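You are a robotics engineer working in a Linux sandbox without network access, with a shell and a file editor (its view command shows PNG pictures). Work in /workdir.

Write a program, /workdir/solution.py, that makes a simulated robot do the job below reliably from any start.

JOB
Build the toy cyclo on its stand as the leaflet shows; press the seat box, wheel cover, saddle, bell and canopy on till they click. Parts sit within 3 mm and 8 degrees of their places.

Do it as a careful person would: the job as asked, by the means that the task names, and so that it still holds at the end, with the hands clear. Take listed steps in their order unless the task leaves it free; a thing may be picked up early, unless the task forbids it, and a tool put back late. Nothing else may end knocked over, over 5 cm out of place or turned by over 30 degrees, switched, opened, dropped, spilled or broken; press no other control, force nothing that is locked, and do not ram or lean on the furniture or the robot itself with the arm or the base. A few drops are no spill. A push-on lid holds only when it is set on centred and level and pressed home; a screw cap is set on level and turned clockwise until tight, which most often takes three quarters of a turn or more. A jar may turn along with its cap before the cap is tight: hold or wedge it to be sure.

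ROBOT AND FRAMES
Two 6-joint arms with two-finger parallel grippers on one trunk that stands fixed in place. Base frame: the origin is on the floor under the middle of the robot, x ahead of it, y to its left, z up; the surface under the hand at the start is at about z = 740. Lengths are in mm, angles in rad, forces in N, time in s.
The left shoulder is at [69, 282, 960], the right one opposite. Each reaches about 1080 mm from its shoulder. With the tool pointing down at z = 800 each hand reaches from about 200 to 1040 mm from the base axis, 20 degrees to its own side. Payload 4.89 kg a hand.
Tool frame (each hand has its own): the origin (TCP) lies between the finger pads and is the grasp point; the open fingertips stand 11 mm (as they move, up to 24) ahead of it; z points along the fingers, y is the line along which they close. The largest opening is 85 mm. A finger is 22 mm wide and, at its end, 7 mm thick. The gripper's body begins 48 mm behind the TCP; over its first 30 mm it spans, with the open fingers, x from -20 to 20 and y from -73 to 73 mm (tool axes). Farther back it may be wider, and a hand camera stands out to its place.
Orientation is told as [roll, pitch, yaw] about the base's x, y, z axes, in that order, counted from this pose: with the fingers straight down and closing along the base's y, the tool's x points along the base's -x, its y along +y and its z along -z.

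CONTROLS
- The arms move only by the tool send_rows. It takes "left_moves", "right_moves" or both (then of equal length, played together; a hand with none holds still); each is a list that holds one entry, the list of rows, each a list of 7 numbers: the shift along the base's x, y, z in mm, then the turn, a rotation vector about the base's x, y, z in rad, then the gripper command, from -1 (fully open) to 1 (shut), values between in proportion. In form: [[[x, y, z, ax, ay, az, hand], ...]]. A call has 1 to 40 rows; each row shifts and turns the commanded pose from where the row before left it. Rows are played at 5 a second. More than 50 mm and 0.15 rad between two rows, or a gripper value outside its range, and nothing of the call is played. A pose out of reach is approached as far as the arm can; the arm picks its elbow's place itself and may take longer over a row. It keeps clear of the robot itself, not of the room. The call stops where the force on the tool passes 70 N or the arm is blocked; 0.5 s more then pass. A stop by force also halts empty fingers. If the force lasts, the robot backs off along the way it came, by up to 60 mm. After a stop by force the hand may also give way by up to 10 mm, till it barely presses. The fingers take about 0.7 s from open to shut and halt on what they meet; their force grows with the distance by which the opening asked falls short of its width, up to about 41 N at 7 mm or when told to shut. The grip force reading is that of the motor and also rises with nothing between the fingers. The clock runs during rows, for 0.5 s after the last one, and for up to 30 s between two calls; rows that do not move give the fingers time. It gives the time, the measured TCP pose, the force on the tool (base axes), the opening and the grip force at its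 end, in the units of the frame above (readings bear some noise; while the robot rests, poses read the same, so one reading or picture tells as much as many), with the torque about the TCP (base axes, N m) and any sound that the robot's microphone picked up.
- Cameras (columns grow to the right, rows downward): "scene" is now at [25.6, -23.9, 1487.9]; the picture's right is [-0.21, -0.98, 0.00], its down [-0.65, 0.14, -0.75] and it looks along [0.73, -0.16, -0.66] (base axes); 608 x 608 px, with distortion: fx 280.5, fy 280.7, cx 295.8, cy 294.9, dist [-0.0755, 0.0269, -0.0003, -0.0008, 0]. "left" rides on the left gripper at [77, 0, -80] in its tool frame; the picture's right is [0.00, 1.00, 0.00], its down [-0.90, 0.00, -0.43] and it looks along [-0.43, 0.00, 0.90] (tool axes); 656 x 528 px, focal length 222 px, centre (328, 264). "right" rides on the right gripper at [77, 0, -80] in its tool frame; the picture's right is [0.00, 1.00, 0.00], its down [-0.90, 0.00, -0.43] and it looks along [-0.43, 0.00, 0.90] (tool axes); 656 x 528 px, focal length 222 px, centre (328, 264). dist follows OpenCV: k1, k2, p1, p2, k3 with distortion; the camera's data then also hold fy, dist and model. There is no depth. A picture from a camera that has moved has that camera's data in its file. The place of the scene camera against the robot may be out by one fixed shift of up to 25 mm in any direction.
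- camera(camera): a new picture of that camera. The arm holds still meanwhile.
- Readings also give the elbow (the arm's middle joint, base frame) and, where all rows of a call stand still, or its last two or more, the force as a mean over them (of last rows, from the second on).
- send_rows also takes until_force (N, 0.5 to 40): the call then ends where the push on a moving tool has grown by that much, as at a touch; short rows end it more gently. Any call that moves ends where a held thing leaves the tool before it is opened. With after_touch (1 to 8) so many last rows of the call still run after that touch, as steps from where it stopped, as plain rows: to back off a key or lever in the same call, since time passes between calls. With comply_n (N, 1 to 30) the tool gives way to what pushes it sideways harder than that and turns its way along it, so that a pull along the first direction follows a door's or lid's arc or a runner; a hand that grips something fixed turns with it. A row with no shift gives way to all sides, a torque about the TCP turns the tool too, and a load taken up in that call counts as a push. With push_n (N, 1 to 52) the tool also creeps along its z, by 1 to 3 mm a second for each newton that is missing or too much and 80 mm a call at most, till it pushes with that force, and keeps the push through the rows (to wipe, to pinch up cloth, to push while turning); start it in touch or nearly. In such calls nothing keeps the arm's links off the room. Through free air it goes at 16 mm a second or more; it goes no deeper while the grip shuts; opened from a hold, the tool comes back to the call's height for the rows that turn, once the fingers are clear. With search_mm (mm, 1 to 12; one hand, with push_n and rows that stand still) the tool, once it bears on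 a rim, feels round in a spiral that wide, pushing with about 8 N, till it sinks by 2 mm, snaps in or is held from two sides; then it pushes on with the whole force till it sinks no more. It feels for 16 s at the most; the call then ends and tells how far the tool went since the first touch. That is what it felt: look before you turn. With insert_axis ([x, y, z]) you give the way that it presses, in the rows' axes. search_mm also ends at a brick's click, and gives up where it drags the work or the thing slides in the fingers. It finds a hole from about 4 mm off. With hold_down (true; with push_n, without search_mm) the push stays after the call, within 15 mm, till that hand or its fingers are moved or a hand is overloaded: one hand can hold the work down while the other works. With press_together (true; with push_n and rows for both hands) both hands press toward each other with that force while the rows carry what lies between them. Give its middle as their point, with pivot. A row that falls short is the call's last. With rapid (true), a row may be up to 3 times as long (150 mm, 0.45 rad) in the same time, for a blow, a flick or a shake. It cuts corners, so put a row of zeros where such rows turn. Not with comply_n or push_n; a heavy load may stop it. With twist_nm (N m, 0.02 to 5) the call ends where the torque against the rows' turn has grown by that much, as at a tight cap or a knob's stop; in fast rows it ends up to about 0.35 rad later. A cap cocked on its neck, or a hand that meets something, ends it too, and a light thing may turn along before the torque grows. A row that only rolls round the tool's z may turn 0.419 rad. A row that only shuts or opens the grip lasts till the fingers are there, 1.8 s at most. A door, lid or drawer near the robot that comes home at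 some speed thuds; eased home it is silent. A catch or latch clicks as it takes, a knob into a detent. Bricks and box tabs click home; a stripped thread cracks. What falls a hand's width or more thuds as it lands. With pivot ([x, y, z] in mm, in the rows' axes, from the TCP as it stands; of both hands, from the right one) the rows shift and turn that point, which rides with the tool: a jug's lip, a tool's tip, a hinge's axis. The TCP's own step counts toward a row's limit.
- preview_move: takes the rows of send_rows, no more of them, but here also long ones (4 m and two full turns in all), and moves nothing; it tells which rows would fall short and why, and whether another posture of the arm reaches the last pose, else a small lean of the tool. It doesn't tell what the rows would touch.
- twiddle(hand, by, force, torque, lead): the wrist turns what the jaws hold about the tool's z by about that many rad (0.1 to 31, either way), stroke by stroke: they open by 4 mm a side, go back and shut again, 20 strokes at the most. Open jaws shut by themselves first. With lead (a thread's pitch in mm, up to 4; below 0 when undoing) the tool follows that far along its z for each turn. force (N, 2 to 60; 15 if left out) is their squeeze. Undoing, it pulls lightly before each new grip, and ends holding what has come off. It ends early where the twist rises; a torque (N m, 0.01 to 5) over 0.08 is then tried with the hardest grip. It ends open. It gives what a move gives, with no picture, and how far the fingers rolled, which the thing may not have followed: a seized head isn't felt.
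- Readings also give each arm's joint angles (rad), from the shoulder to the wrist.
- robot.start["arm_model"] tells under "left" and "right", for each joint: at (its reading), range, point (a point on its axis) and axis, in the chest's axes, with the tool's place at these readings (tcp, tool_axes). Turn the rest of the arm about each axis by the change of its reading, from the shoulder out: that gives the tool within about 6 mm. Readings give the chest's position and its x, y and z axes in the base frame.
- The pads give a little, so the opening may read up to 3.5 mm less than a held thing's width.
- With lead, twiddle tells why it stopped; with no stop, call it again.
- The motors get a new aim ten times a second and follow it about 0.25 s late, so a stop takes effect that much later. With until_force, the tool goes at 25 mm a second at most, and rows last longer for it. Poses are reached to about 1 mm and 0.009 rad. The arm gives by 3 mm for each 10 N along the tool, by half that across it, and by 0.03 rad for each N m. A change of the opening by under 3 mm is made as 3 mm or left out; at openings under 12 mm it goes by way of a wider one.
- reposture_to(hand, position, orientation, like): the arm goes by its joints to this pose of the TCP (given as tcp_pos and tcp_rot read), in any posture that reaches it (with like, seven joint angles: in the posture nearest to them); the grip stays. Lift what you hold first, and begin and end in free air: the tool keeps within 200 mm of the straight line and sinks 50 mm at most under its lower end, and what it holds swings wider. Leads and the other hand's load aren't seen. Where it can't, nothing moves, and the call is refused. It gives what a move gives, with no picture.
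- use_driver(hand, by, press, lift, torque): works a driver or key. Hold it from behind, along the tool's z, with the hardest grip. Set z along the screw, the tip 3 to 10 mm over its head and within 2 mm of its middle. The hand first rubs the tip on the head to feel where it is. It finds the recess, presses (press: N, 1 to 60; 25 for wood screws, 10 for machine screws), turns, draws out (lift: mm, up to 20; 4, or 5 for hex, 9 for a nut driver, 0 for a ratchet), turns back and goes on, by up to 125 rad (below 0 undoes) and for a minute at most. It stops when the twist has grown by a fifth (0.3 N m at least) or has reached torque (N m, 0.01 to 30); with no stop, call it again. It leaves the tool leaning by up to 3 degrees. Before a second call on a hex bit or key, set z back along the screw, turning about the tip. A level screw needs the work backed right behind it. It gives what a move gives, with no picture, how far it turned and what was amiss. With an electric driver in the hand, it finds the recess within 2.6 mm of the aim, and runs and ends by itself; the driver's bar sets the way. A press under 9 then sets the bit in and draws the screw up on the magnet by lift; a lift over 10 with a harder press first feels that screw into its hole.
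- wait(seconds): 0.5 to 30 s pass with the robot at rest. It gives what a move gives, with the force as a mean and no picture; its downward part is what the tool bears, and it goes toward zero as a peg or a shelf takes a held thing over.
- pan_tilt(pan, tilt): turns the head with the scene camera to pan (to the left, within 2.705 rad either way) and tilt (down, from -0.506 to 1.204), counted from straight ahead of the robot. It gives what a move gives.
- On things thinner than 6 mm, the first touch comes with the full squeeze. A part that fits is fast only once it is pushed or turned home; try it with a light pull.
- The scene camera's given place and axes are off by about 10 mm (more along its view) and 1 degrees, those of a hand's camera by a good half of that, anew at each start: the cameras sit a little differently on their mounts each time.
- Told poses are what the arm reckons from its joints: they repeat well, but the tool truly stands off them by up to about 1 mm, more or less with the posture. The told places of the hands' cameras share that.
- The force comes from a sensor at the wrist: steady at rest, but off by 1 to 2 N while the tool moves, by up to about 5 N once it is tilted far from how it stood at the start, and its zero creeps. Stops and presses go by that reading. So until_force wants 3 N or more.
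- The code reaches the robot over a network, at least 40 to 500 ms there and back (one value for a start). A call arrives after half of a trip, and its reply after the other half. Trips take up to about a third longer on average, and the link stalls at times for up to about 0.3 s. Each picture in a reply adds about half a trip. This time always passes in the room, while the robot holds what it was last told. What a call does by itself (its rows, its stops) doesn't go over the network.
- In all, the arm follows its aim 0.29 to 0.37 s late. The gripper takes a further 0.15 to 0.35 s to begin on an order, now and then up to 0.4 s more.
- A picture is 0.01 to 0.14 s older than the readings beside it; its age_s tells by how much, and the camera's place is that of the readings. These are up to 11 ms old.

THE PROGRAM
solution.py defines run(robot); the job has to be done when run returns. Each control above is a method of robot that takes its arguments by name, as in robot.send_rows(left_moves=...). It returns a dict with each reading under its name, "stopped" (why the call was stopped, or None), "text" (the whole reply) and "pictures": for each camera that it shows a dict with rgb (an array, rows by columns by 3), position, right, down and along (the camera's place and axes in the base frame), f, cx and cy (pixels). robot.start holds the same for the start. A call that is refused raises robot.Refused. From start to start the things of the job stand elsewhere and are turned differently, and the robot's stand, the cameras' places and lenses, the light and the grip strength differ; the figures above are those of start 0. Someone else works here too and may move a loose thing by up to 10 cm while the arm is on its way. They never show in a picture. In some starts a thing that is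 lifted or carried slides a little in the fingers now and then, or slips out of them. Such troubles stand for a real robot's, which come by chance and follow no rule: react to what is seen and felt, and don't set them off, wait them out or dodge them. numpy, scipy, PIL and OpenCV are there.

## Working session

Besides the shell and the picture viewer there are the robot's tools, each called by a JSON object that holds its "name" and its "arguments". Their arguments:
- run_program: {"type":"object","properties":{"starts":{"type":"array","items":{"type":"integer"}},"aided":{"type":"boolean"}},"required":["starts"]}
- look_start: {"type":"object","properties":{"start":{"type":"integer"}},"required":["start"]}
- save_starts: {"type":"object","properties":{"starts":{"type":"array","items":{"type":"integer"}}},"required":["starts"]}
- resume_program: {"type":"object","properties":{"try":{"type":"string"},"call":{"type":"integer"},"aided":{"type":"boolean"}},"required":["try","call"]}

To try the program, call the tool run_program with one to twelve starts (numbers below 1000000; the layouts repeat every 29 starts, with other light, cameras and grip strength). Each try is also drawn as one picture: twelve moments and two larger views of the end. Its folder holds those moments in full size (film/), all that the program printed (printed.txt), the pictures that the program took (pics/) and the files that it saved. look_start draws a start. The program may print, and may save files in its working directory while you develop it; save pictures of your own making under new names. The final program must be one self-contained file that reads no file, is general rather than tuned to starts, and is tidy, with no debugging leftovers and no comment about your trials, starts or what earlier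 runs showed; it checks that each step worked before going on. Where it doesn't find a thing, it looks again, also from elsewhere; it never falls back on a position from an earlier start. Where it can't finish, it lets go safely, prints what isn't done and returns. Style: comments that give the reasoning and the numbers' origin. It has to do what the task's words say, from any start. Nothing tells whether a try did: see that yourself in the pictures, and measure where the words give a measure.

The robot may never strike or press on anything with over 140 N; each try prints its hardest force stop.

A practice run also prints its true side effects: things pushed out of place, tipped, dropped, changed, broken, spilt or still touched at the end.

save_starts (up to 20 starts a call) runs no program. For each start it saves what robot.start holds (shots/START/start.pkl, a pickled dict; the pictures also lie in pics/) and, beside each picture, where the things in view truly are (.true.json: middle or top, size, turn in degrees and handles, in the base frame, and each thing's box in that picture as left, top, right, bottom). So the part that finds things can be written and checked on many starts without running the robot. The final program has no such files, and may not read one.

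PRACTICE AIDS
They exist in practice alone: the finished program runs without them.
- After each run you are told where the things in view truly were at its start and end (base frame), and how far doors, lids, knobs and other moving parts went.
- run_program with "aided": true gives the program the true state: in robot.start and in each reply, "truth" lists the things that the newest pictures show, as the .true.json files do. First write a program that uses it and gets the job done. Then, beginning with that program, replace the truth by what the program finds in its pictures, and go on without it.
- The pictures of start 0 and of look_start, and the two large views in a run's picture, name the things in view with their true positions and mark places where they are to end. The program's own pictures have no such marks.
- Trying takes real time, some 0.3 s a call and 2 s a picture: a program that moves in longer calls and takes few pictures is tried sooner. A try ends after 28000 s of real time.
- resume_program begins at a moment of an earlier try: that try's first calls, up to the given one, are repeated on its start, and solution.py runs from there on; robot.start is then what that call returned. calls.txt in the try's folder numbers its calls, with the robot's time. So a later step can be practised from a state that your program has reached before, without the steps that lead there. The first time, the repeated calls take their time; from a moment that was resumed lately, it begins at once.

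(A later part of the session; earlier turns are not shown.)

```bash
cd /workdir; wc -l src/*.py; cat src/h_job.py
```

```text
   243 src/a_geom.py
    14 src/b_paint.py
   161 src/c_parts.py
   228 src/d_vision.py
   318 src/e_find.py
   177 src/f_arm.py
   262 src/g_plan.py
   803 src/h_job.py
   125 src/z_dev.py
  2331 total


# ----------------------------------------------------------------------------
# The job
# ----------------------------------------------------------------------------

# x, y and forward pitch of the survey's pictures; each sees about 480 mm along x and 1000 along y.
SURVEY = {"left": [(520, 100, 0), (760, 100, 0.2), (760, 380, 0.2), (520, 380, 0)],
          "right": [(520, -170, 0), (760, -170, 0.2), (760, -480, 0.2), (520, -480, 0)]}
SURVEY_OFFSETS = ((0, 0), (-60, -50), (40, 50))  # what one survey misses, the next sees from elsewhere
# Plainly coloured things first: what is known can't be mistaken for the next thing.
SEARCH_ORDER = ("leaflet", "loaded rack", "frame", "wheel cover", "seat pad", "canopy", "handlebar",
                "backrest", "seat box", "saddle", "footrest", "bell")
MOUNT_SHIFT, MOUNT_TURN = (4, 4, 8), 0.012  # how far a hand camera may sit from its told place
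REGRASP_COST = 1.5  # as bad as a tilt of 35 degrees
ENTRY = PEG_HEIGHT + 3  # a part this far above its place is just clear of the pegs
LANDING = 9.2  # this far above its place rests a part that has missed its pegs or its grooves
CLICK_TRAVEL = 0.8  # a push fit rests about this far above its place till it clicks
PUSHES = (8, 12, 16, 22, 30, 40, 52)  # N; push fits take 5 to 45
# N that hold the cyclo's front down, 127 or 110 mm before the rear post, against 52 N at 56 mm behind it.
COUNTERHOLDS = {"seat box": 30, "canopy": 36}
FORK_WIDTH, COVER_WIDTH = 39.8, 46.8  # of the cyclo's rear, without and with the wheel cover
REAR_LIFTED = 3.1 * DEG  # the frame's tilt when it rests on top of the stand's rear peg
BACKREST_TOE = np.array([22.1, 0, 44])  # the foot's front edge, over which the canopy's weight tips it
ATTEMPTS = 30  # steps for one part; one that has fallen on its back takes up to six


class Load:
    """The part in a hand."""

    def __init__(self, name, hop, T):
        self.name, self.hop, self.arm, self.width = name, hop, hop.arm, hop.arm.opening
        # The pads centre the part and turn it square to them; it keeps only its place in their plane.
        off = inv(self.arm.tool) @ T @ hop.grasp.tool
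        self.settled = pose(off[:3, 3] * (1, 0, 1), rot(rotvec(off) * Y)) @ inv(hop.grasp.tool)
        self.grip = self.settled  # its pose in the tool's axes: as last measured, and as it lay before that
        self.has_slid = False
        self.recognised = True

    @property
    def pose(self):
        return self.arm.tool @ self.grip

    def move(self, T, **options):
        return self.arm.move(T @ inv(self.grip), **options)

    def correct_height(self, by):
        """One picture tells little of a slide along its line of sight; a height that was felt tells the rest."""
        sight = apply(self.grip, SHAPES[self.name].middle) - CAMERA_IN_TOOL
        rise = min(self.arm.tool[2, :3] @ sight, -0.5 * norm(sight))
        self.grip = self.settled = shifted(self.grip, sight * by / rise)


class Job:
    def __init__(self, robot):
        self.sounds = []  # heard during the present step
        self.arms = [Arm(robot, side, self.sounds) for side in ("left", "right")]
        self.poses = {}  # of all that is known
        self.table = None  # the sides of an area that surely is table
        self.load = None
        self.placed = []  # the parts that sit in their places
        self.clicked = []
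        self.suspects = []  # clicked parts of which one has popped off again, the likeliest first
        self.presses = dict.fromkeys(CLICKING, 0)
        self.doubtful = False  # whether the cyclo is due for an inspection
        self.sagging = None  # the canopy's pose while it hangs forward
        self.lost = {}  # parts that have strayed: where each was last, and whether it has fallen
        self.reachable = {}  # the poses at which loose parts were last checked for being hemmed in
        self.tried = {name: [] for name in PLACES}  # grasps

    def other(self, arm):
        return self.arms[arm is self.arms[0]]

    def arm_for(self, point):
        """The nearer hand of those that reach a point from straight above."""
        tools = [pose(point + up * Z, TOOL_DOWN) for up in (20, 130)]
        able = [arm for arm in self.arms if all(arm.joints(T) is not None for T in tools)]
        return min(able or self.arms, key=lambda arm: norm(arm.tool[:3, 3] - point))

    def without(self, name):
        return {other: T for other, T in self.poses.items() if other != name}

    def room(self, without=None):
        return Room(self.without(without))

    def place(self, name):
        return self.poses["stand"] @ pose(CYCLO_ON_STAND + PLACES[name], AXLE_AT_REST if name in IN_RACK else np.eye(3))

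    def in_rack(self, name):
        return name in IN_RACK and offset(name, self.poses[name], self.poses["rack"] @ IN_RACK[name])[0] < 8

    def freedom(self, name, shift):
        """How a thing may differ from its pose; one in the rack can slide and turn on its axle."""
        T = self.poses[name]
        if name in self.placed:
            return Freedom([name], 1.5, 0.03, pose(apply(T, SHAPES[name].middle)))
        if self.in_rack(name):
            return Freedom([name], (0.7, 2, 0.7), (0.01, 0.05, 0.02), T)
        return loose_freedom(name, T, shift)

    # ---- Moving ------------------------------------------------------------

    def travel(self, arm, goal):
        load = self.load if self.load and self.load.arm is arm else None
        way = self.room(load and load.name).way(arm, goal, self.other(arm), load and (SHAPES[load.name], load.grip))
        if way is None:
            raise Trouble(f"no free way for the {arm.side} arm")
        if load:  # at half speed, so that a part that slips out doesn't fly or roll far
            way = [T for A, B in itertools.pairwise([arm.tool] + way) for T in (between(A, B, 0.5), B)]
        arm.follow(way)

    def park(self, arm):
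        if gap(arm.tool, arm.home)[0] > 20:
            self.travel(arm, arm.home)

    def look_at(self, arm, point, distance, yaw):
        """A picture of a point, from straight above if the arm reaches there, else from nearer the shoulder."""
        outward = unit((point - arm.base) * (1, 1, 0))
        room = self.room()
        for pitch, more in itertools.product((0, 0.25, 0.5, 0.75), (0, 60)):
            axes = rot(pitch * np.cross(outward, Z)) @ rot(yaw * Z) @ TOOL_DOWN
            T = pose(point + axes @ (40, 0, -distance - more), axes)  # aslant, so that the sides show too
            if (arm.joints(T) is not None and room.clearance(hand_solids(round(arm.opening)), T)[0] > 15
                    and room.way(arm, T, self.other(arm))):
                self.travel(arm, T)
                return [arm.look()]
        return []

    def look_round(self, point, distance, yaws):
        """Pictures of a point from several sides, by the nearer hand."""
        arm = min(self.arms, key=lambda a: norm(a.base - point))
        self.park(self.other(arm))
        arm.set_opening(FULL_OPENING)
        return [view for yaw in yaws for view in self.look_at(arm, point, distance, yaw)]

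    # ---- Looking -----------------------------------------------------------

    def survey(self, by):
        """Pictures of the whole table, taken above all that can stand on it."""
        views = []
        for arm in self.arms[::-1]:
            arm.move(pose((460, arm.outside * 490, SAFE_Z), TOOL_DOWN))
        for arm in self.arms:
            for x, y, pitch in SURVEY[arm.side]:
                arm.move(pose((x + by[0], y + by[1], SAFE_Z), rot(-pitch * Y) @ TOOL_DOWN))
                views.append(arm.look())
        return views

    def canvases(self, views):
        return [Canvas(view, self.poses) for view in views]

    def calibrate(self, views, names, reaches):
        """Fits the cameras' mounts together with the named things."""
        for view in views:
            view.mount = next(arm.mount for arm in self.arms if arm.side == view.side)
        mounts = [Freedom([view for view in views if view.side == arm.side], MOUNT_SHIFT, MOUNT_TURN)
                  for arm in self.arms]
        self.poses.update(fit(views, {name: self.poses[name] for name in names},
                              mounts + [self.freedom(name, 8) for name in names], reaches)[0])
        for arm, mount in zip(self.arms, mounts):
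            arm.mount = arm.mount @ mount.motion

    def recognise(self, canvases, name, fallen=False, least=0.0):
        """Searches pictures for a thing, first in the ways in which it is likely to lie; tells whether it was found.

        least is the share of its borders that has to show.
        """
        rests, expected = resting_poses(name), []
        if name not in PLACES:
            trials = [(rests[:1], False)] * 2  # the search is a random one
        elif fallen:  # it may even have fallen into place
            trials = [(rests, True)]
            expected = [self.place(name)] + ([self.poses["rack"] @ IN_RACK[name]] if name in IN_RACK else [])
        else:  # only the saddle is laid out on its side
            trials = [(rests[:1], False), (rests, False)][name == "saddle":]
        for sides, tumbled in trials:
            seen = find(canvases, name, self.without(name), sides, tumbled, expected)
            if seen and seen.plausible and seen.support.share >= least:
                if name == "loaded rack":
                    self.poses.update({"rack": seen.pose} | {part: seen.pose @ T for part, T in IN_RACK.items()})
                else:
                    self.poses[name] = seen.pose
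                return True
        return False

    def take_stock(self):
        """Finds everything, and measures how the hand cameras truly sit."""
        missing = list(SEARCH_ORDER)
        for by in SURVEY_OFFSETS:
            views = self.survey(by)
            if "stand" not in self.poses:
                # The stand is large enough to be found before the cameras are calibrated.
                seen = find(self.canvases(views), "stand", {}, resting_poses("stand")[:1])
                if not seen:
                    continue
                self.poses["stand"] = seen.pose
                self.calibrate(views, ["stand"], (14, 9, 5, 3))
            canvases = self.canvases(views)
            if not self.recognise(canvases, "stand"):
                del self.poses["stand"]
                continue
            for least in (0.5, 0):  # clear sightings first, lest one wooden part be taken for another
                missing = [name for name in missing if not self.recognise(canvases, name, least=least)]
            if not missing:
                break
        if not {"stand", "leaflet", "rack"} <= set(self.poses):
            raise Trouble("the stand, the rack or the leaflet isn't to be seen")
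        self.table = ConvexHull(self.room().points[:, :2]).equations
        # Only pictures with the hand turned tell a shifted camera from a shifted table.
        middle = apply(self.poses["stand"], SHAPES["stand"].middle)
        for arm in self.arms[::-1]:
            self.park(self.other(arm))
            for yaw in (1.5, -1.5):
                views += self.look_at(arm, middle, 130, yaw)
        self.calibrate(views, [name for name in self.poses if name != "leaflet"], (10, 6, 3, 2))

    def lose(self, name, fallen):
        self.lost[name] = apply(self.poses.pop(name), SHAPES[name].middle), fallen
        if name in self.placed:
            self.placed.remove(name)

    def take_roll(self, canvases, names, fallen):
        """Counts as lost those of the named parts that show neither their borders nor their paints; gives them."""
        views = [canvas.view for canvas in canvases]
        support = fit(views, self.poses, [self.freedom(name, 2.5) for name in names], (6, 4, 2))[1] if names else {}
        doubted = {name: sighting(canvases, name, self.without(name), self.poses[name], self.freedom(name, 2.5))
                   for name in names if support[name].share < 0.33 and support[name].borders > 30}
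        gone = [name for name, seen in doubted.items() if seen.paint_share < 0.25]
        for name in gone:
            self.lose(name, fallen)
        return gone

    def near(self, point, reach):
        return [name for name in PLACES if name in self.poses and norm(self.poses[name][:3, 3] - point) < reach]

    def seek_at(self, name, point, fallen):
        """Looks closely for a part round a point; tells whether it was found."""
        spot = np.r_[point[:2], TABLE_Z + 20]
        canvases = self.canvases(self.look_round(spot, 190, (1.4, 0, -1.4)))
        if not (canvases and self.recognise(canvases, name, fallen)):
            return False
        self.lost.pop(name, None)
        if fallen:  # it may have knocked others over
            spared = {name} | {"canopy"} & set(self.placed)  # which may sag, and is looked at in the end
            self.take_roll(canvases, [other for other in self.near(spot, 200) if other not in spared], True)
        if fallen and name in ALIKE_ENDS:  # how it lies shows only from near by
            middle = apply(self.poses[name], SHAPES[name].middle)
            if canvases := self.canvases(self.look_round(middle, 50, (-1.4, 0, 1.4))):
                for canvas in canvases:
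                    canvas.narrow_to(middle, SHAPES[name].radius + 15)
                self.recognise(canvases, name, True)
        return True

    def seek(self, name):
        """Looks for a part that isn't where it was: round that place, then all over the table."""
        last, fallen = self.lost.get(name, (None, False))
        if last is not None and self.seek_at(name, last, fallen):
            return
        for by in SURVEY_OFFSETS:
            for arm in self.arms:
                self.park(arm)
                arm.set_opening(FULL_OPENING)
            seen = find(self.canvases(self.survey(by)), name, self.poses, resting_poses(name), True)
            if seen and self.seek_at(name, apply(seen.pose, SHAPES[name].middle), True):
                return
            if seen and seen.plausible:
                self.poses[name] = seen.pose
                self.lost.pop(name, None)
                return
        raise Trouble(f"the {name} isn't to be seen")

    def review(self, view, name):
        """Checks in a close picture that a part and its neighbours lie as planned; someone may have moved one."""
        canvases, planned, known = self.canvases([view]), self.poses[name], self.without(name)
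        stands = upright(planned) and planned[2, 3] < resting_poses(name)[0][2, 3] + 3
        if self.in_rack(name) or offset(name, planned, self.place(name))[0] < 3:
            seen = sighting(canvases, name, known, planned, self.freedom(name, 2.5))
        elif stands:
            seen = find(canvases, name, known, resting_poses(name)[:1], False, [planned])
< truncated lines 291-489 >
...* out), step=15)

    def let_go(self, stop):
        load, self.load = self.load, None
        self.poses[load.name] = stop.part
        self.back_out(load.arm, stop.opening, stop.out)

    def carry_over(self, goal):
        """Lifts the held part clear and carries it over a goal; gives its height there."""
        load, room = self.load, self.room(without=self.load.name)
        if not self.in_rack(load.name) and (by := room.sidestep(load)).any():
            load.move(shifted(load.pose, 2 * Z))
            load.move(shifted(load.pose, by), step=5, until_force=8)
        load.move(shifted(load.pose, room.rise(load.name, load.pose) * Z), step=12)
        height = room.rise(load.name, goal)
        self.travel(load.arm, shifted(goal, height * Z) @ inv(load.grip))
        return height

    def set_down(self, stop, unsure=False):
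        name, rough = self.load.name, self.load.hop.grasp.rough
        self.carry_over(stop.part)
        if not rough:
            self.measure_grip()
        self.load.move(shifted(stop.part, 10 * Z), step=8, until_force=5)
        self.load.move(shifted(stop.part, -1.5 * Z), step=1, until_force=3)
        self.let_go(stop)
        if unsure or rough or not upright(stop.part) and not self.in_rack(name):
            self.lose(name, True)  # it may have rolled or tipped

    def line_up(self, place, height):
        """Brings the held part just over its pegs; gives its place as this arm sees it."""
        load = self.load
        for _ in range(4):
            seen = self.measure_grip() @ place
            if not load.recognised:
                raise Trouble(f"the {load.name} isn't recognised in the fingers")
            distance, angle = gap(load.pose, shifted(seen, height * Z))
            load.move(shifted(seen, height * Z))
            entry = ENTRY + 3 * load.has_slid
            if height != entry:
                height = entry
                load.move(shifted(seen, height * Z), step=6, until_force=5)
            elif distance < 1.5 and angle < 1.5 * DEG:
                break
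        return seen

    def lower(self, seen):
        """Lowers the held part onto its pegs; tells whether it went on."""
        load = self.load
        for force in (4, 6):  # the first touch may be a peg's chamfer
            load.move(shifted(seen, CLICK_TRAVEL * (load.name in CLICKING) * Z), step=1.5, until_force=force)
            above = (load.pose - seen)[2, 3]
            if above < 3:
                break
        else:
            if load.has_slid:
                load.correct_height(LANDING - above)
            return False
        if load.name == "bell" and load.has_slid:  # it is too small to be measured surely; only its click is proof
            self.push(load.arm, 22)
            return "snap" in self.sounds
        return True

    def put_on(self, stop):
        """Puts the held part in its place; if it lands on top of its pegs, tries a little aside."""
        name, arm = self.load.name, self.load.arm
        height = self.carry_over(stop.part)
        for aside in ((0, 0), (0, 0), (1.2, 0), (-1.2, 0), (0, 1.2), (0, -1.2)):
            seen = self.line_up(shifted(stop.part, (*aside, 0)), height)
            if self.lower(seen):
                break
            height = ENTRY + 6
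            self.load.move(shifted(seen, height * Z), step=6)
        else:
            self.doubtful = "frame" in self.placed
            raise Trouble(f"the {name} doesn't go onto its pegs")
        if name == "canopy":  # let go, it would tip forward; the grip bears 30 N along the pads
            self.push(arm, 30)
            self.wedge_backrest(seen)
        self.placed.append(name)
        self.let_go(stop)
        self.check_seat(arm.look(), name)

    def pinch_rear(self):
        """Pinches the cyclo at the single wheel's axle, if there is room.

        That brings the frame over its rear post, and centres the axle, which is just as long as the fork is wide.
        A millimetre off centre, the wheel's hub lies under the cover's foot, and the cover pops off again.
        """
        width, height = (COVER_WIDTH, 20) if "wheel cover" in self.placed else (FORK_WIDTH, -5)
        tips = self.poses["stand"] @ pose(CYCLO_ON_STAND + PLACES["single wheel"] + height * Z)
        arm = self.arm_for(tips[:3, 3])
        tools = [tips @ pose(fingertip(width) * Z, rot(yaw * Z) @ TOOL_DOWN) for yaw in (0, np.pi)]
        tools = [T for T in tools if self.room().clearance(hand_solids(round(width + 16)), T)[0] > 2]
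        if not tools:
            return
        tool = min(tools, key=lambda T: gap(T, arm.tool)[1])
        self.park(self.other(arm))
        arm.set_opening(width + 16)
        self.travel(arm, shifted(tool, LOOK_BACK * Z))
        if not arm.move(tool, step=5, until_force=5):
            arm.set_opening(width - 3)
        self.back_out(arm, width + 16, Z)

    def wedge_backrest(self, seen):
        """Twists the held canopy, so that the backrest's foot wedges between its two pegs.

        Left loose, the backrest tips forward under the canopy's weight, by the 4 degrees that its
        play allows, and that puts the canopy 6 mm out. The play takes up 1 degree of the twist,
        and the arm's give the rest.
        """
        self.load.arm.bear_down(4)
        T = turned(seen, -3 * DEG * Z, apply(seen, CLICKING["canopy"]))
        # Half a millimetre forward and aside keeps the canopy's middle where it belongs.
        self.load.move(shifted(T, seen[:3, :3] @ (-0.6, -0.5, 0) + (self.load.pose - seen)[2, 3] * Z))

    def right_canopy(self):
        place = self.poses["canopy"]
        hop = self.room(without="canopy").best_hop(self.arms, "canopy", place, [place], final=True)
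        if not hop:
            raise Trouble("no grasp reaches the canopy")
        self.check_seat(self.approach(hop), "canopy")
        if self.sagging is not None:
            self.grasp("canopy", hop, self.sagging)
            try:
                seen = self.measure_grip() @ place
                self.load.move(seen, step=2)
                self.wedge_backrest(seen)
            finally:
                self.let_go(hop.end)
            self.check_seat(hop.arm.look(), "canopy")

    def has_snapped(self):
        return self.sounds[-1:] == ["snap"]

    def push(self, arm, most):
        """Raises the push step by step till the click."""
        for force in PUSHES:
            if force <= most and not self.has_snapped():
                arm.bear_down(force)

    def touch(self, arm, name):
        """Sets the shut fingertips on a part, over its pegs, their narrow side along the cyclo."""
        axes = [self.poses["stand"][:3, :3] @ rot(yaw * Z) @ TOOL_DOWN for yaw in (np.pi / 2, -np.pi / 2)]
        tool = pose(apply(self.place(name), CLICKING[name]) + fingertip(0) * Z, min(axes, key=lambda a: a[0, 0]))
        arm.set_opening(0)
        self.travel(arm, shifted(tool, 25 * Z))
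        arm.move(shifted(tool, 12 * Z))
        if not arm.move(shifted(tool, -4 * Z), step=1.5, until_force=3) or (arm.tool - tool)[2, 3] > 6:
            self.lose(name, True)
            raise Trouble(f"the {name} isn't felt at its height")

    def press_home(self, name):
        """Presses a part with the fingertips till it clicks; if it has popped off before, with all force."""
        arm = self.arm_for(apply(self.place(name), CLICKING[name]))
        pressing = []
        try:
            if name == "wheel cover":
                # It lies behind the stand's rear post, so a push on it would lever the frame's front up.
                holder = min(self.arms, key=lambda a: a.outside * self.poses["stand"][1, 0])
                arm = self.other(holder)
                self.park(arm)
                pressing.append(holder)
                held = "canopy" if "canopy" in self.placed else "seat box"
                self.touch(holder, held)
                holder.bear_down(COUNTERHOLDS[held], hold_down=True)
            else:
                self.park(self.other(arm))
            pressing.append(arm)
            self.touch(arm, name)
            self.push(arm, max(PUSHES))
            if self.presses[name] and self.has_snapped():
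                arm.bear_down(max(PUSHES))
        finally:
            for one in reversed(pressing):
                if one.tool[2, 3] < SAFE_Z - 60:
                    one.move(shifted(one.tool, 60 * Z), step=12)
        if name in self.suspects and not self.sounds:  # it had stayed fast
            self.suspects.remove(name)
            return
        self.presses[name] += 1
        if "snap" not in self.sounds or name == "canopy":
            arm.set_opening(FULL_OPENING)
            self.check_seat(arm.look(), name)
        if not self.has_snapped():
            raise Trouble(f"the {name} isn't fast")

    def take_off(self, name):
        """Lays a part aside that won't get fast, for a fresh start."""
        self.presses[name] = 0
        self.placed.remove(name)
        self.carry(name, aside=True)

    def carry(self, name, aside=False):
        """One carry of a part toward its place."""
        self.clicked = [other for other in self.clicked if other != name]
        self.suspects = [other for other in self.suspects if other != name]
        hop = self.plan(name, aside)
        if name == "wheel cover" and hop.final:
            self.pinch_rear()
        self.tried[name].append(hop.grasp)
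        self.review(self.approach(hop), name)
        self.grasp(name, hop, self.poses[name])
        self.put_on(hop.end) if hop.final else self.set_down(hop.end)

    def empty_hand(self):
        """After a trouble: a part that is still held goes back to where it came from; it may have been seen wrongly."""
        load, arm = self.load, self.load.arm
        arm.send(np.zeros((3, 6)))
        if arm.opening > max(load.width - 4, 1):
            self.set_down(load.hop.start, unsure=True)
        else:
            self.poses[load.name], self.load = load.pose, None
            self.lose(load.name, True)
            arm.move(shifted(arm.tool, LOOK_BACK * way_out(arm.tool)), step=15)

    # ---- The whole ---------------------------------------------------------

    def box_is_covered(self):
        return any(SITS_ON[name] == "seat box" for name in self.placed)

    def undone(self):
        """The parts that need a step, in order. A covered seat box can only be pressed through the canopy."""
        due = [name for name in PLACES if name not in self.placed or name in CLICKING and name not in self.clicked
               or name == "canopy" and self.sagging is not None]
        return (due + self.suspects if self.box_is_covered() else self.suspects + due) + ["frame"] * self.doubtful

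    def advance(self, name):
        """The next step for a part."""
        if self.load:
            self.empty_hand()
        elif self.lost or name not in self.poses:
            self.seek(next(iter(self.lost), name))
        elif self.doubtful:
            self.inspect()
        elif name not in self.placed:
            distance, angle = offset(name, self.poses[name], self.place(name))
            if distance < (9 if name == "canopy" else 2.5) and angle < (7 if name == "canopy" else 4) * DEG:
                self.poses[name] = self.place(name)
                self.placed.append(name)
            elif early := self.hemmed_in():
                self.carry(early, aside=True)
            else:
                self.carry(name)
        elif name == "canopy" and name in self.clicked and self.sagging is not None:
            self.right_canopy()
        elif self.presses[name] < 3 or name == "seat box" and self.box_is_covered():
            self.press_home(name)
        else:
            self.take_off(name)

    def book_sounds(self, name):
        """A snap has fastened the part in hand; a pop doesn't tell which part it has freed."""
        for sound in self.sounds:
            if sound == "pop":
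                likeliest = [name] * (name in self.clicked) + ["canopy"] * self.box_is_covered() + self.clicked[::-1]
                self.suspects = [one for one in dict.fromkeys(likeliest)
                                 if one != "seat box" or not self.box_is_covered()]
            elif sound == "snap" and name in CLICKING and name not in self.clicked:
                self.clicked.append(name)
            elif sound == "snap":
                self.suspects = []
        self.sounds.clear()

    def cyclo_tilt(self, views):
        """How far the cyclo is tilted about the stand's front post."""
        post = self.poses["stand"] @ pose(CYCLO_ON_STAND * Z)
        fits = []
        for tilt in (0, REAR_LIFTED):
            poses = {name: turned(self.poses[name], -tilt * post[:3, 1], post[:3, 3]) for name in self.placed}
            freedoms = [Freedom(self.placed, 1, (0.005, 0.02, 0.02), post),
                        Freedom(["stand"] + self.placed, 1, 0.002, post)]
            poses, support = fit(views, self.poses | poses, freedoms)
            evidence = sum(one.evidence for one in support.values())
            fits.append((evidence, -rotvec(inv(poses["stand"]) @ poses["frame"])[1]))
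        return max(fits)[1]

    def inspect(self):
        """A look at the whole cyclo from both sides."""
        views = self.look_round(apply(self.place("frame"), (70, 0, 60)), 150, (0, 3))
        if not views:
            raise Trouble("no hand gets a view of the cyclo")
        if self.cyclo_tilt(views) > REAR_LIFTED / 2:
            self.pinch_rear()
            raise Trouble("the cyclo's rear was off its post")
        self.doubtful = False
        if "canopy" in self.placed:
            self.check_seat(views[0], "canopy")
        self.take_roll(self.canvases(views), [name for name in self.placed if name != "canopy"], True)

    def build(self):
        self.take_stock()
        steps = dict.fromkeys(PLACES, 0)
        while undone := self.undone():
            name = undone[0]
            steps[name] += 1
            if steps[name] > ATTEMPTS:
                raise Trouble(f"gave up on the {name}")
            try:
                try:
                    self.advance(name)
                finally:
                    self.book_sounds(name)
                if name != "frame" and not self.undone():
                    self.doubtful = True
            except Trouble as trouble:
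                print(f"{name}: {trouble}")

    def withdraw(self):
        """Sets down what is still held and takes both hands clear."""
        for step in [self.empty_hand] * bool(self.load) + [functools.partial(self.park, arm) for arm in self.arms]:
            try:
                step()
            except Trouble as trouble:
                print(trouble)


def run(robot):
    job = Job(robot)
    try:
        job.build()
    except Trouble as trouble:
        print(trouble)
    if job.table is not None:
        job.withdraw()
    print(f"Not done: {', '.join(job.undone())}." if job.undone() else "The cyclo is built.")
```

```bash
cd /workdir; sed -n 288,492p src/h_job.py
```

```text
            raise Trouble(f"the {name} isn't where it was")
        neighbours = [other for other in self.near(view.camera[:3, 3], 330) if other not in (name, *self.placed)]
        if gone := self.take_roll(canvases, neighbours, False):
            raise Trouble(f"not where it was: {', '.join(gone)}")
        if distance > 3 or angle > 0.1:
            raise Trouble(f"the {name} lies otherwise than planned")

    def sight(self, view, name, T, freedom, reaches):
        """Fits a part together with the cyclo so far. Gives its pose, how its base seems shifted, and its support.

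        That shift holds the arm's own error of up to 1 mm, which so drops out, and the parts' play on their pegs.
        """
        base, built = SITS_ON[name], [other for other in self.placed if other != name]
        here = pose(self.place(name)[:3, 3])
        freedoms = [freedom, Freedom(["stand"] + built, 1.0, 0.002, here),
                    Freedom(built, (0.5, 0.5, 0), (0, 0, 0.004), here)]
        if base in ("handlebar", "backrest"):
            freedoms.append(Freedom([base], (0.5, 0.5, 0), (0, 0, 0.02), here))
        poses, support = fit([view], {**self.poses, name: T}, freedoms, reaches)
        return poses[name], poses[base] @ inv(self.poses[base]), support[name]

    def measure_grip(self):
        """Measures how the part lies in the fingers, where it may have slid; gives its base's seeming shift."""
        load, view = self.load, self.load.arm.look()
        tool, down = load.arm.tool, -way_out(load.arm.tool)
        settled = tool @ load.settled

        def supposing(T, spread):
            sliding = Freedom([load.name], (spread, 0.5, spread), (0.01, 0.005 + 0.007 * spread, 0.01), tool)
            return self.sight(view, load.name, T, sliding, (8, 5, 3, 2) if spread > 1 else (5, 3, 2))

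        def merit(fitted):
            """Parts slide down; seldom do they go aside by more than 2 mm or turn by more than 2 degrees."""
            slide = fitted[0] @ inv(settled)
            aside = (apply(slide, tool[:3, 3]) - tool[:3, 3]) @ np.cross(tool[:3, 1], down)
            odd = np.log1p(np.square((aside / 2, norm(rotvec(slide)) / (2 * DEG)))).sum()
            return fitted[2].evidence - 0.08 * odd * fitted[2].borders

        T, shift, support = still = supposing(settled, 0.7)
        if support.share < 0.8:
            canvas = Canvas(view, self.without(load.name))
            canvas.explain(self.without(load.name))
            guesses = [settled, *search_between_pads(canvas, load.name, settled, tool, down)]
            slid = max((supposing(guess, 3) for guess in guesses), key=merit)
            T, shift, support = slid if merit(slid) > merit(still) + 3 + 0.05 * support.borders else still
        load.grip, load.recognised = inv(tool) @ T, support.share > 0.25 or support.borders < 15
        if T is not still[0]:
            load.has_slid |= offset(load.name, load.grip, load.settled)[0] > 2
            load.settled = load.grip
        return shift

    def check_seat(self, view, name):
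        """Makes sure that a part that was let go sits in its place."""
        place = self.poses[name]
        toe = apply(self.poses["stand"], CYCLO_ON_STAND + BACKREST_TOE)
        guesses = [turned(place, -sag * DEG * place[:3, 1], toe) for sag in ((0, 3, 6) if name == "canopy" else (0,))]
        resting = [Freedom([name], 2, 0.04, pose(apply(T, SHAPES[name].middle))) for T in guesses]
        T, shift, support = max((self.sight(view, name, *guess, (6, 4, 2)) for guess in zip(guesses, resting)),
                                key=lambda fitted: fitted[2].evidence)
        distance, angle = offset(name, T, shift @ place)
        if name == "canopy" and support.share > 0.5 and distance < 14:
            forward = (apply(shift @ place, SHAPES[name].middle) - apply(T, SHAPES[name].middle)) @ place[:3, 0]
            self.sagging = T if forward > 2.5 else None
        elif distance > 4 or angle > 7 * DEG or "thud" in self.sounds:
            self.lose(name, True)
        else:
            self.take_roll(self.canvases([view]), [name], True)
        if name not in self.placed:
            raise Trouble(f"the {name} doesn't sit in its place")

    # ---- Planning ----------------------------------------------------------

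    def free_spots(self, name, room):
        """Three places for setting a part down: roomy, near, and apart from each other."""
        grid = np.mgrid[380:800:25, -400:400:25].reshape(2, -1).T
        grid = grid[(grid @ self.table[:, :2].T + self.table[:, 2]).max(1) < -SHAPES[name].radius / 2]
        free = np.minimum(cKDTree(room.points[:, :2]).query(grid)[0] - min(SHAPES[name].radius, 65), 70)
        score = free - 0.05 * norm(grid - self.poses[name][:2, 3]) - 0.05 * norm(grid - (550, 0))
        spots = []
        for k in np.argsort(-score):
            if free[k] > 12 and len(spots) < 3 and all(norm(grid[k] - spot) > 150 for spot in spots):
                spots.append(grid[k])
        return spots

    def hemmed_in(self):
        """A loose part that will be much harder to reach once the parts before it are on the cyclo, or None."""
        later = dict(self.poses)
        for name in PLACES:
            T = later.pop(name, None)
            if T is not None and name not in self.placed and name not in IN_RACK and self.reachable.get(name) is not T:
                self.reachable[name] = T
                then = Room(later).best_hop(self.arms, name, T, [T])
                if not then or then.cost > 4:
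                    if self.room(without=name).best_hop(self.arms, name, T, [T], then.cost - 3 if then else np.inf):
                        return name
            later[name] = self.place(name)
        return None

    def plan(self, name, aside):
        """The next carry of a part: to its place if a good grasp serves both ends, unless it is to go aside."""
        room, start = self.room(without=name), self.poses[name]
        goals = [self.place(name) @ same for same in SAME_AFTER[name]]
        spots, rests = self.free_spots(name, room), resting_poses(name)

        def best_hop(start, ends, worst=np.inf, rough=False):
            return room.best_hop(self.arms, name, start, ends, worst, ends is goals, self.tried[name], rough)

        def on_spots(poses):
            poses = [pose((*spot, 0), rot(k * np.pi / 4 * Z)) @ T for spot in spots for k in range(8) for T in poses]
            return [T for T in poses if room.clearance(SHAPES[name].solids, T)[0] > 12]

        def by_way_of_standing(start, worst=np.inf):
            """A carry that stands the part upright, from where it can be put on; wheels go into their rack."""
            if name in IN_RACK:
                ends = [self.poses["rack"] @ IN_RACK[name] @ same @ pose(axes=rot(k * np.pi / 6 * Y))
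                        for same in SAME_AFTER[name] for k in range(12)]
            else:
                ends = on_spots(rests[:1])
            while ends and (hop := best_hop(start, ends, worst - 1.2)):
                if best_hop(hop.end.part, goals, worst - hop.cost):
                    return hop
                ends = [end for end in ends if end is not hop.end.part]
            return None

        def by_way_of_leaning(start, worst=np.inf):
            """A carry that sets the part on an edge, from where it falls upright."""
            hops = (best_hop(start, on_spots(leaning(name, rests[0], share)), worst - 1.2) for share in LEANS)
            return name not in IN_RACK and next(filter(None, hops), None)

        if name in ROUND and not upright(start):
            # How it is spun doesn't matter: a wheel counts as spun as in its place, the bell so that a pinch is level.
            heading = pose(axes=rot(np.arctan2(start[1, 2], start[0, 2]) * Z))
            start = self.poses[name] = most_alike(name, start, heading if name == "bell" else goals[0])
        direct = None if aside else best_hop(start, goals)
        if direct and self.in_rack(name) and direct.cost < 9:  # only a crank that hangs askew gains by another hop
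            return direct
        worst = direct.cost - REGRASP_COST if direct else np.inf
        if hop := by_way_of_standing(start, worst) or start[2, 2] < 0.9 and by_way_of_leaning(start, worst) or direct:
            return hop
        # Hemmed in or upside down: first into the open, on the side that it lies on if that will do.
        for lean, rest in itertools.product((0, *LEANS), sorted(rests, key=lambda rest: -rest[2, :3] @ start[2, :3])):
            hop = best_hop(start, on_spots(leaning(name, rest, lean) if lean else [rest]))
            for end in on_spots([rest]) if hop else ():
                hop = hop if lean else best_hop(start, [end])
                if hop and (by_way_of_standing(end) or by_way_of_leaning(end)):
                    return hop
        for above in (0, 8):  # the fingers may reach below it
            if hop := best_hop(start, on_spots([shifted(on_table(name, start), above * Z)]), rough=True):
                return hop
        self.lose(name, True)  # perhaps it was seen wrongly
        raise Trouble(f"no grasp reaches the {name}")

    # ---- Handling ----------------------------------------------------------

    def approach(self, hop):
        """Brings the open hand over a part; gives a picture of it."""
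        arm, tool = hop.arm, hop.start.part @ hop.grasp.tool
        self.park(self.other(arm))
        opened = hand_solids(round(hop.start.opening))
        if hop.start.opening > arm.opening and self.room().clearance(opened, arm.tool)[0] < 5:
            self.park(arm)  # there is room to open
        arm.set_opening(hop.start.opening)
        self.travel(arm, shifted(tool, LOOK_BACK * hop.start.out))
        return arm.look()

    def grasp(self, name, hop, T):
        """Goes down round the part at T, has a last look from there, and shuts the fingers."""
        arm, tool = hop.arm, T @ hop.grasp.tool
        arm.move(shifted(tool, 50 * hop.start.out))
        try:
            if arm.move(tool, step=5, until_force=5):
                raise Trouble(f"the fingers met something on their way to the {name}")
            if name not in self.placed:
                fitted, support = fit([arm.look()], self.poses, [self.freedom(name, 1.5)], (5, 3, 2))
                if support[name].share > 0.33:
                    T = most_alike(name, fitted[name], T)
                if gap(arm.tool, T @ hop.grasp.tool)[0] > 0.8:
                    arm.move(T @ hop.grasp.tool)
            arm.set_opening(0)
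            if not (arm.opening > 1.5 if hop.grasp.rough else -3.5 < arm.opening - hop.grasp.width < 2):
                raise Trouble(f"the fingers closed to {arm.opening:.0f} mm, not {hop.grasp.width:.0f}, on the {name}")
        except Trouble:
            self.back_out(arm, hop.start.opening, hop.start.out)
            if name not in self.placed:
                self.lose(name, True)
            raise
        self.load = Load(name, hop, T)

    def back_out(self, arm, opening, out):
        arm.set_opening(opening)
        arm.move(shifted(arm.tool, LOOK_BACK * out), step=15)

    def let_go(self, stop):
        load, self.load = self.load, None
        self.poses[load.name] = stop.part
        self.back_out(load.arm, stop.opening, stop.out)

    def carry_over(self, goal):
        """Lifts the held part clear and carries it over a goal; gives its height there."""
        load, room = self.load, self.room(without=self.load.name)
        if not self.in_rack(load.name) and (by := room.sidestep(load)).any():
            load.move(shifted(load.pose, 2 * Z))
            load.move(shifted(load.pose, by), step=5, until_force=8)
        load.move(shifted(load.pose, room.rise(load.name, load.pose) * Z), step=12)
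        height = room.rise(load.name, goal)
```

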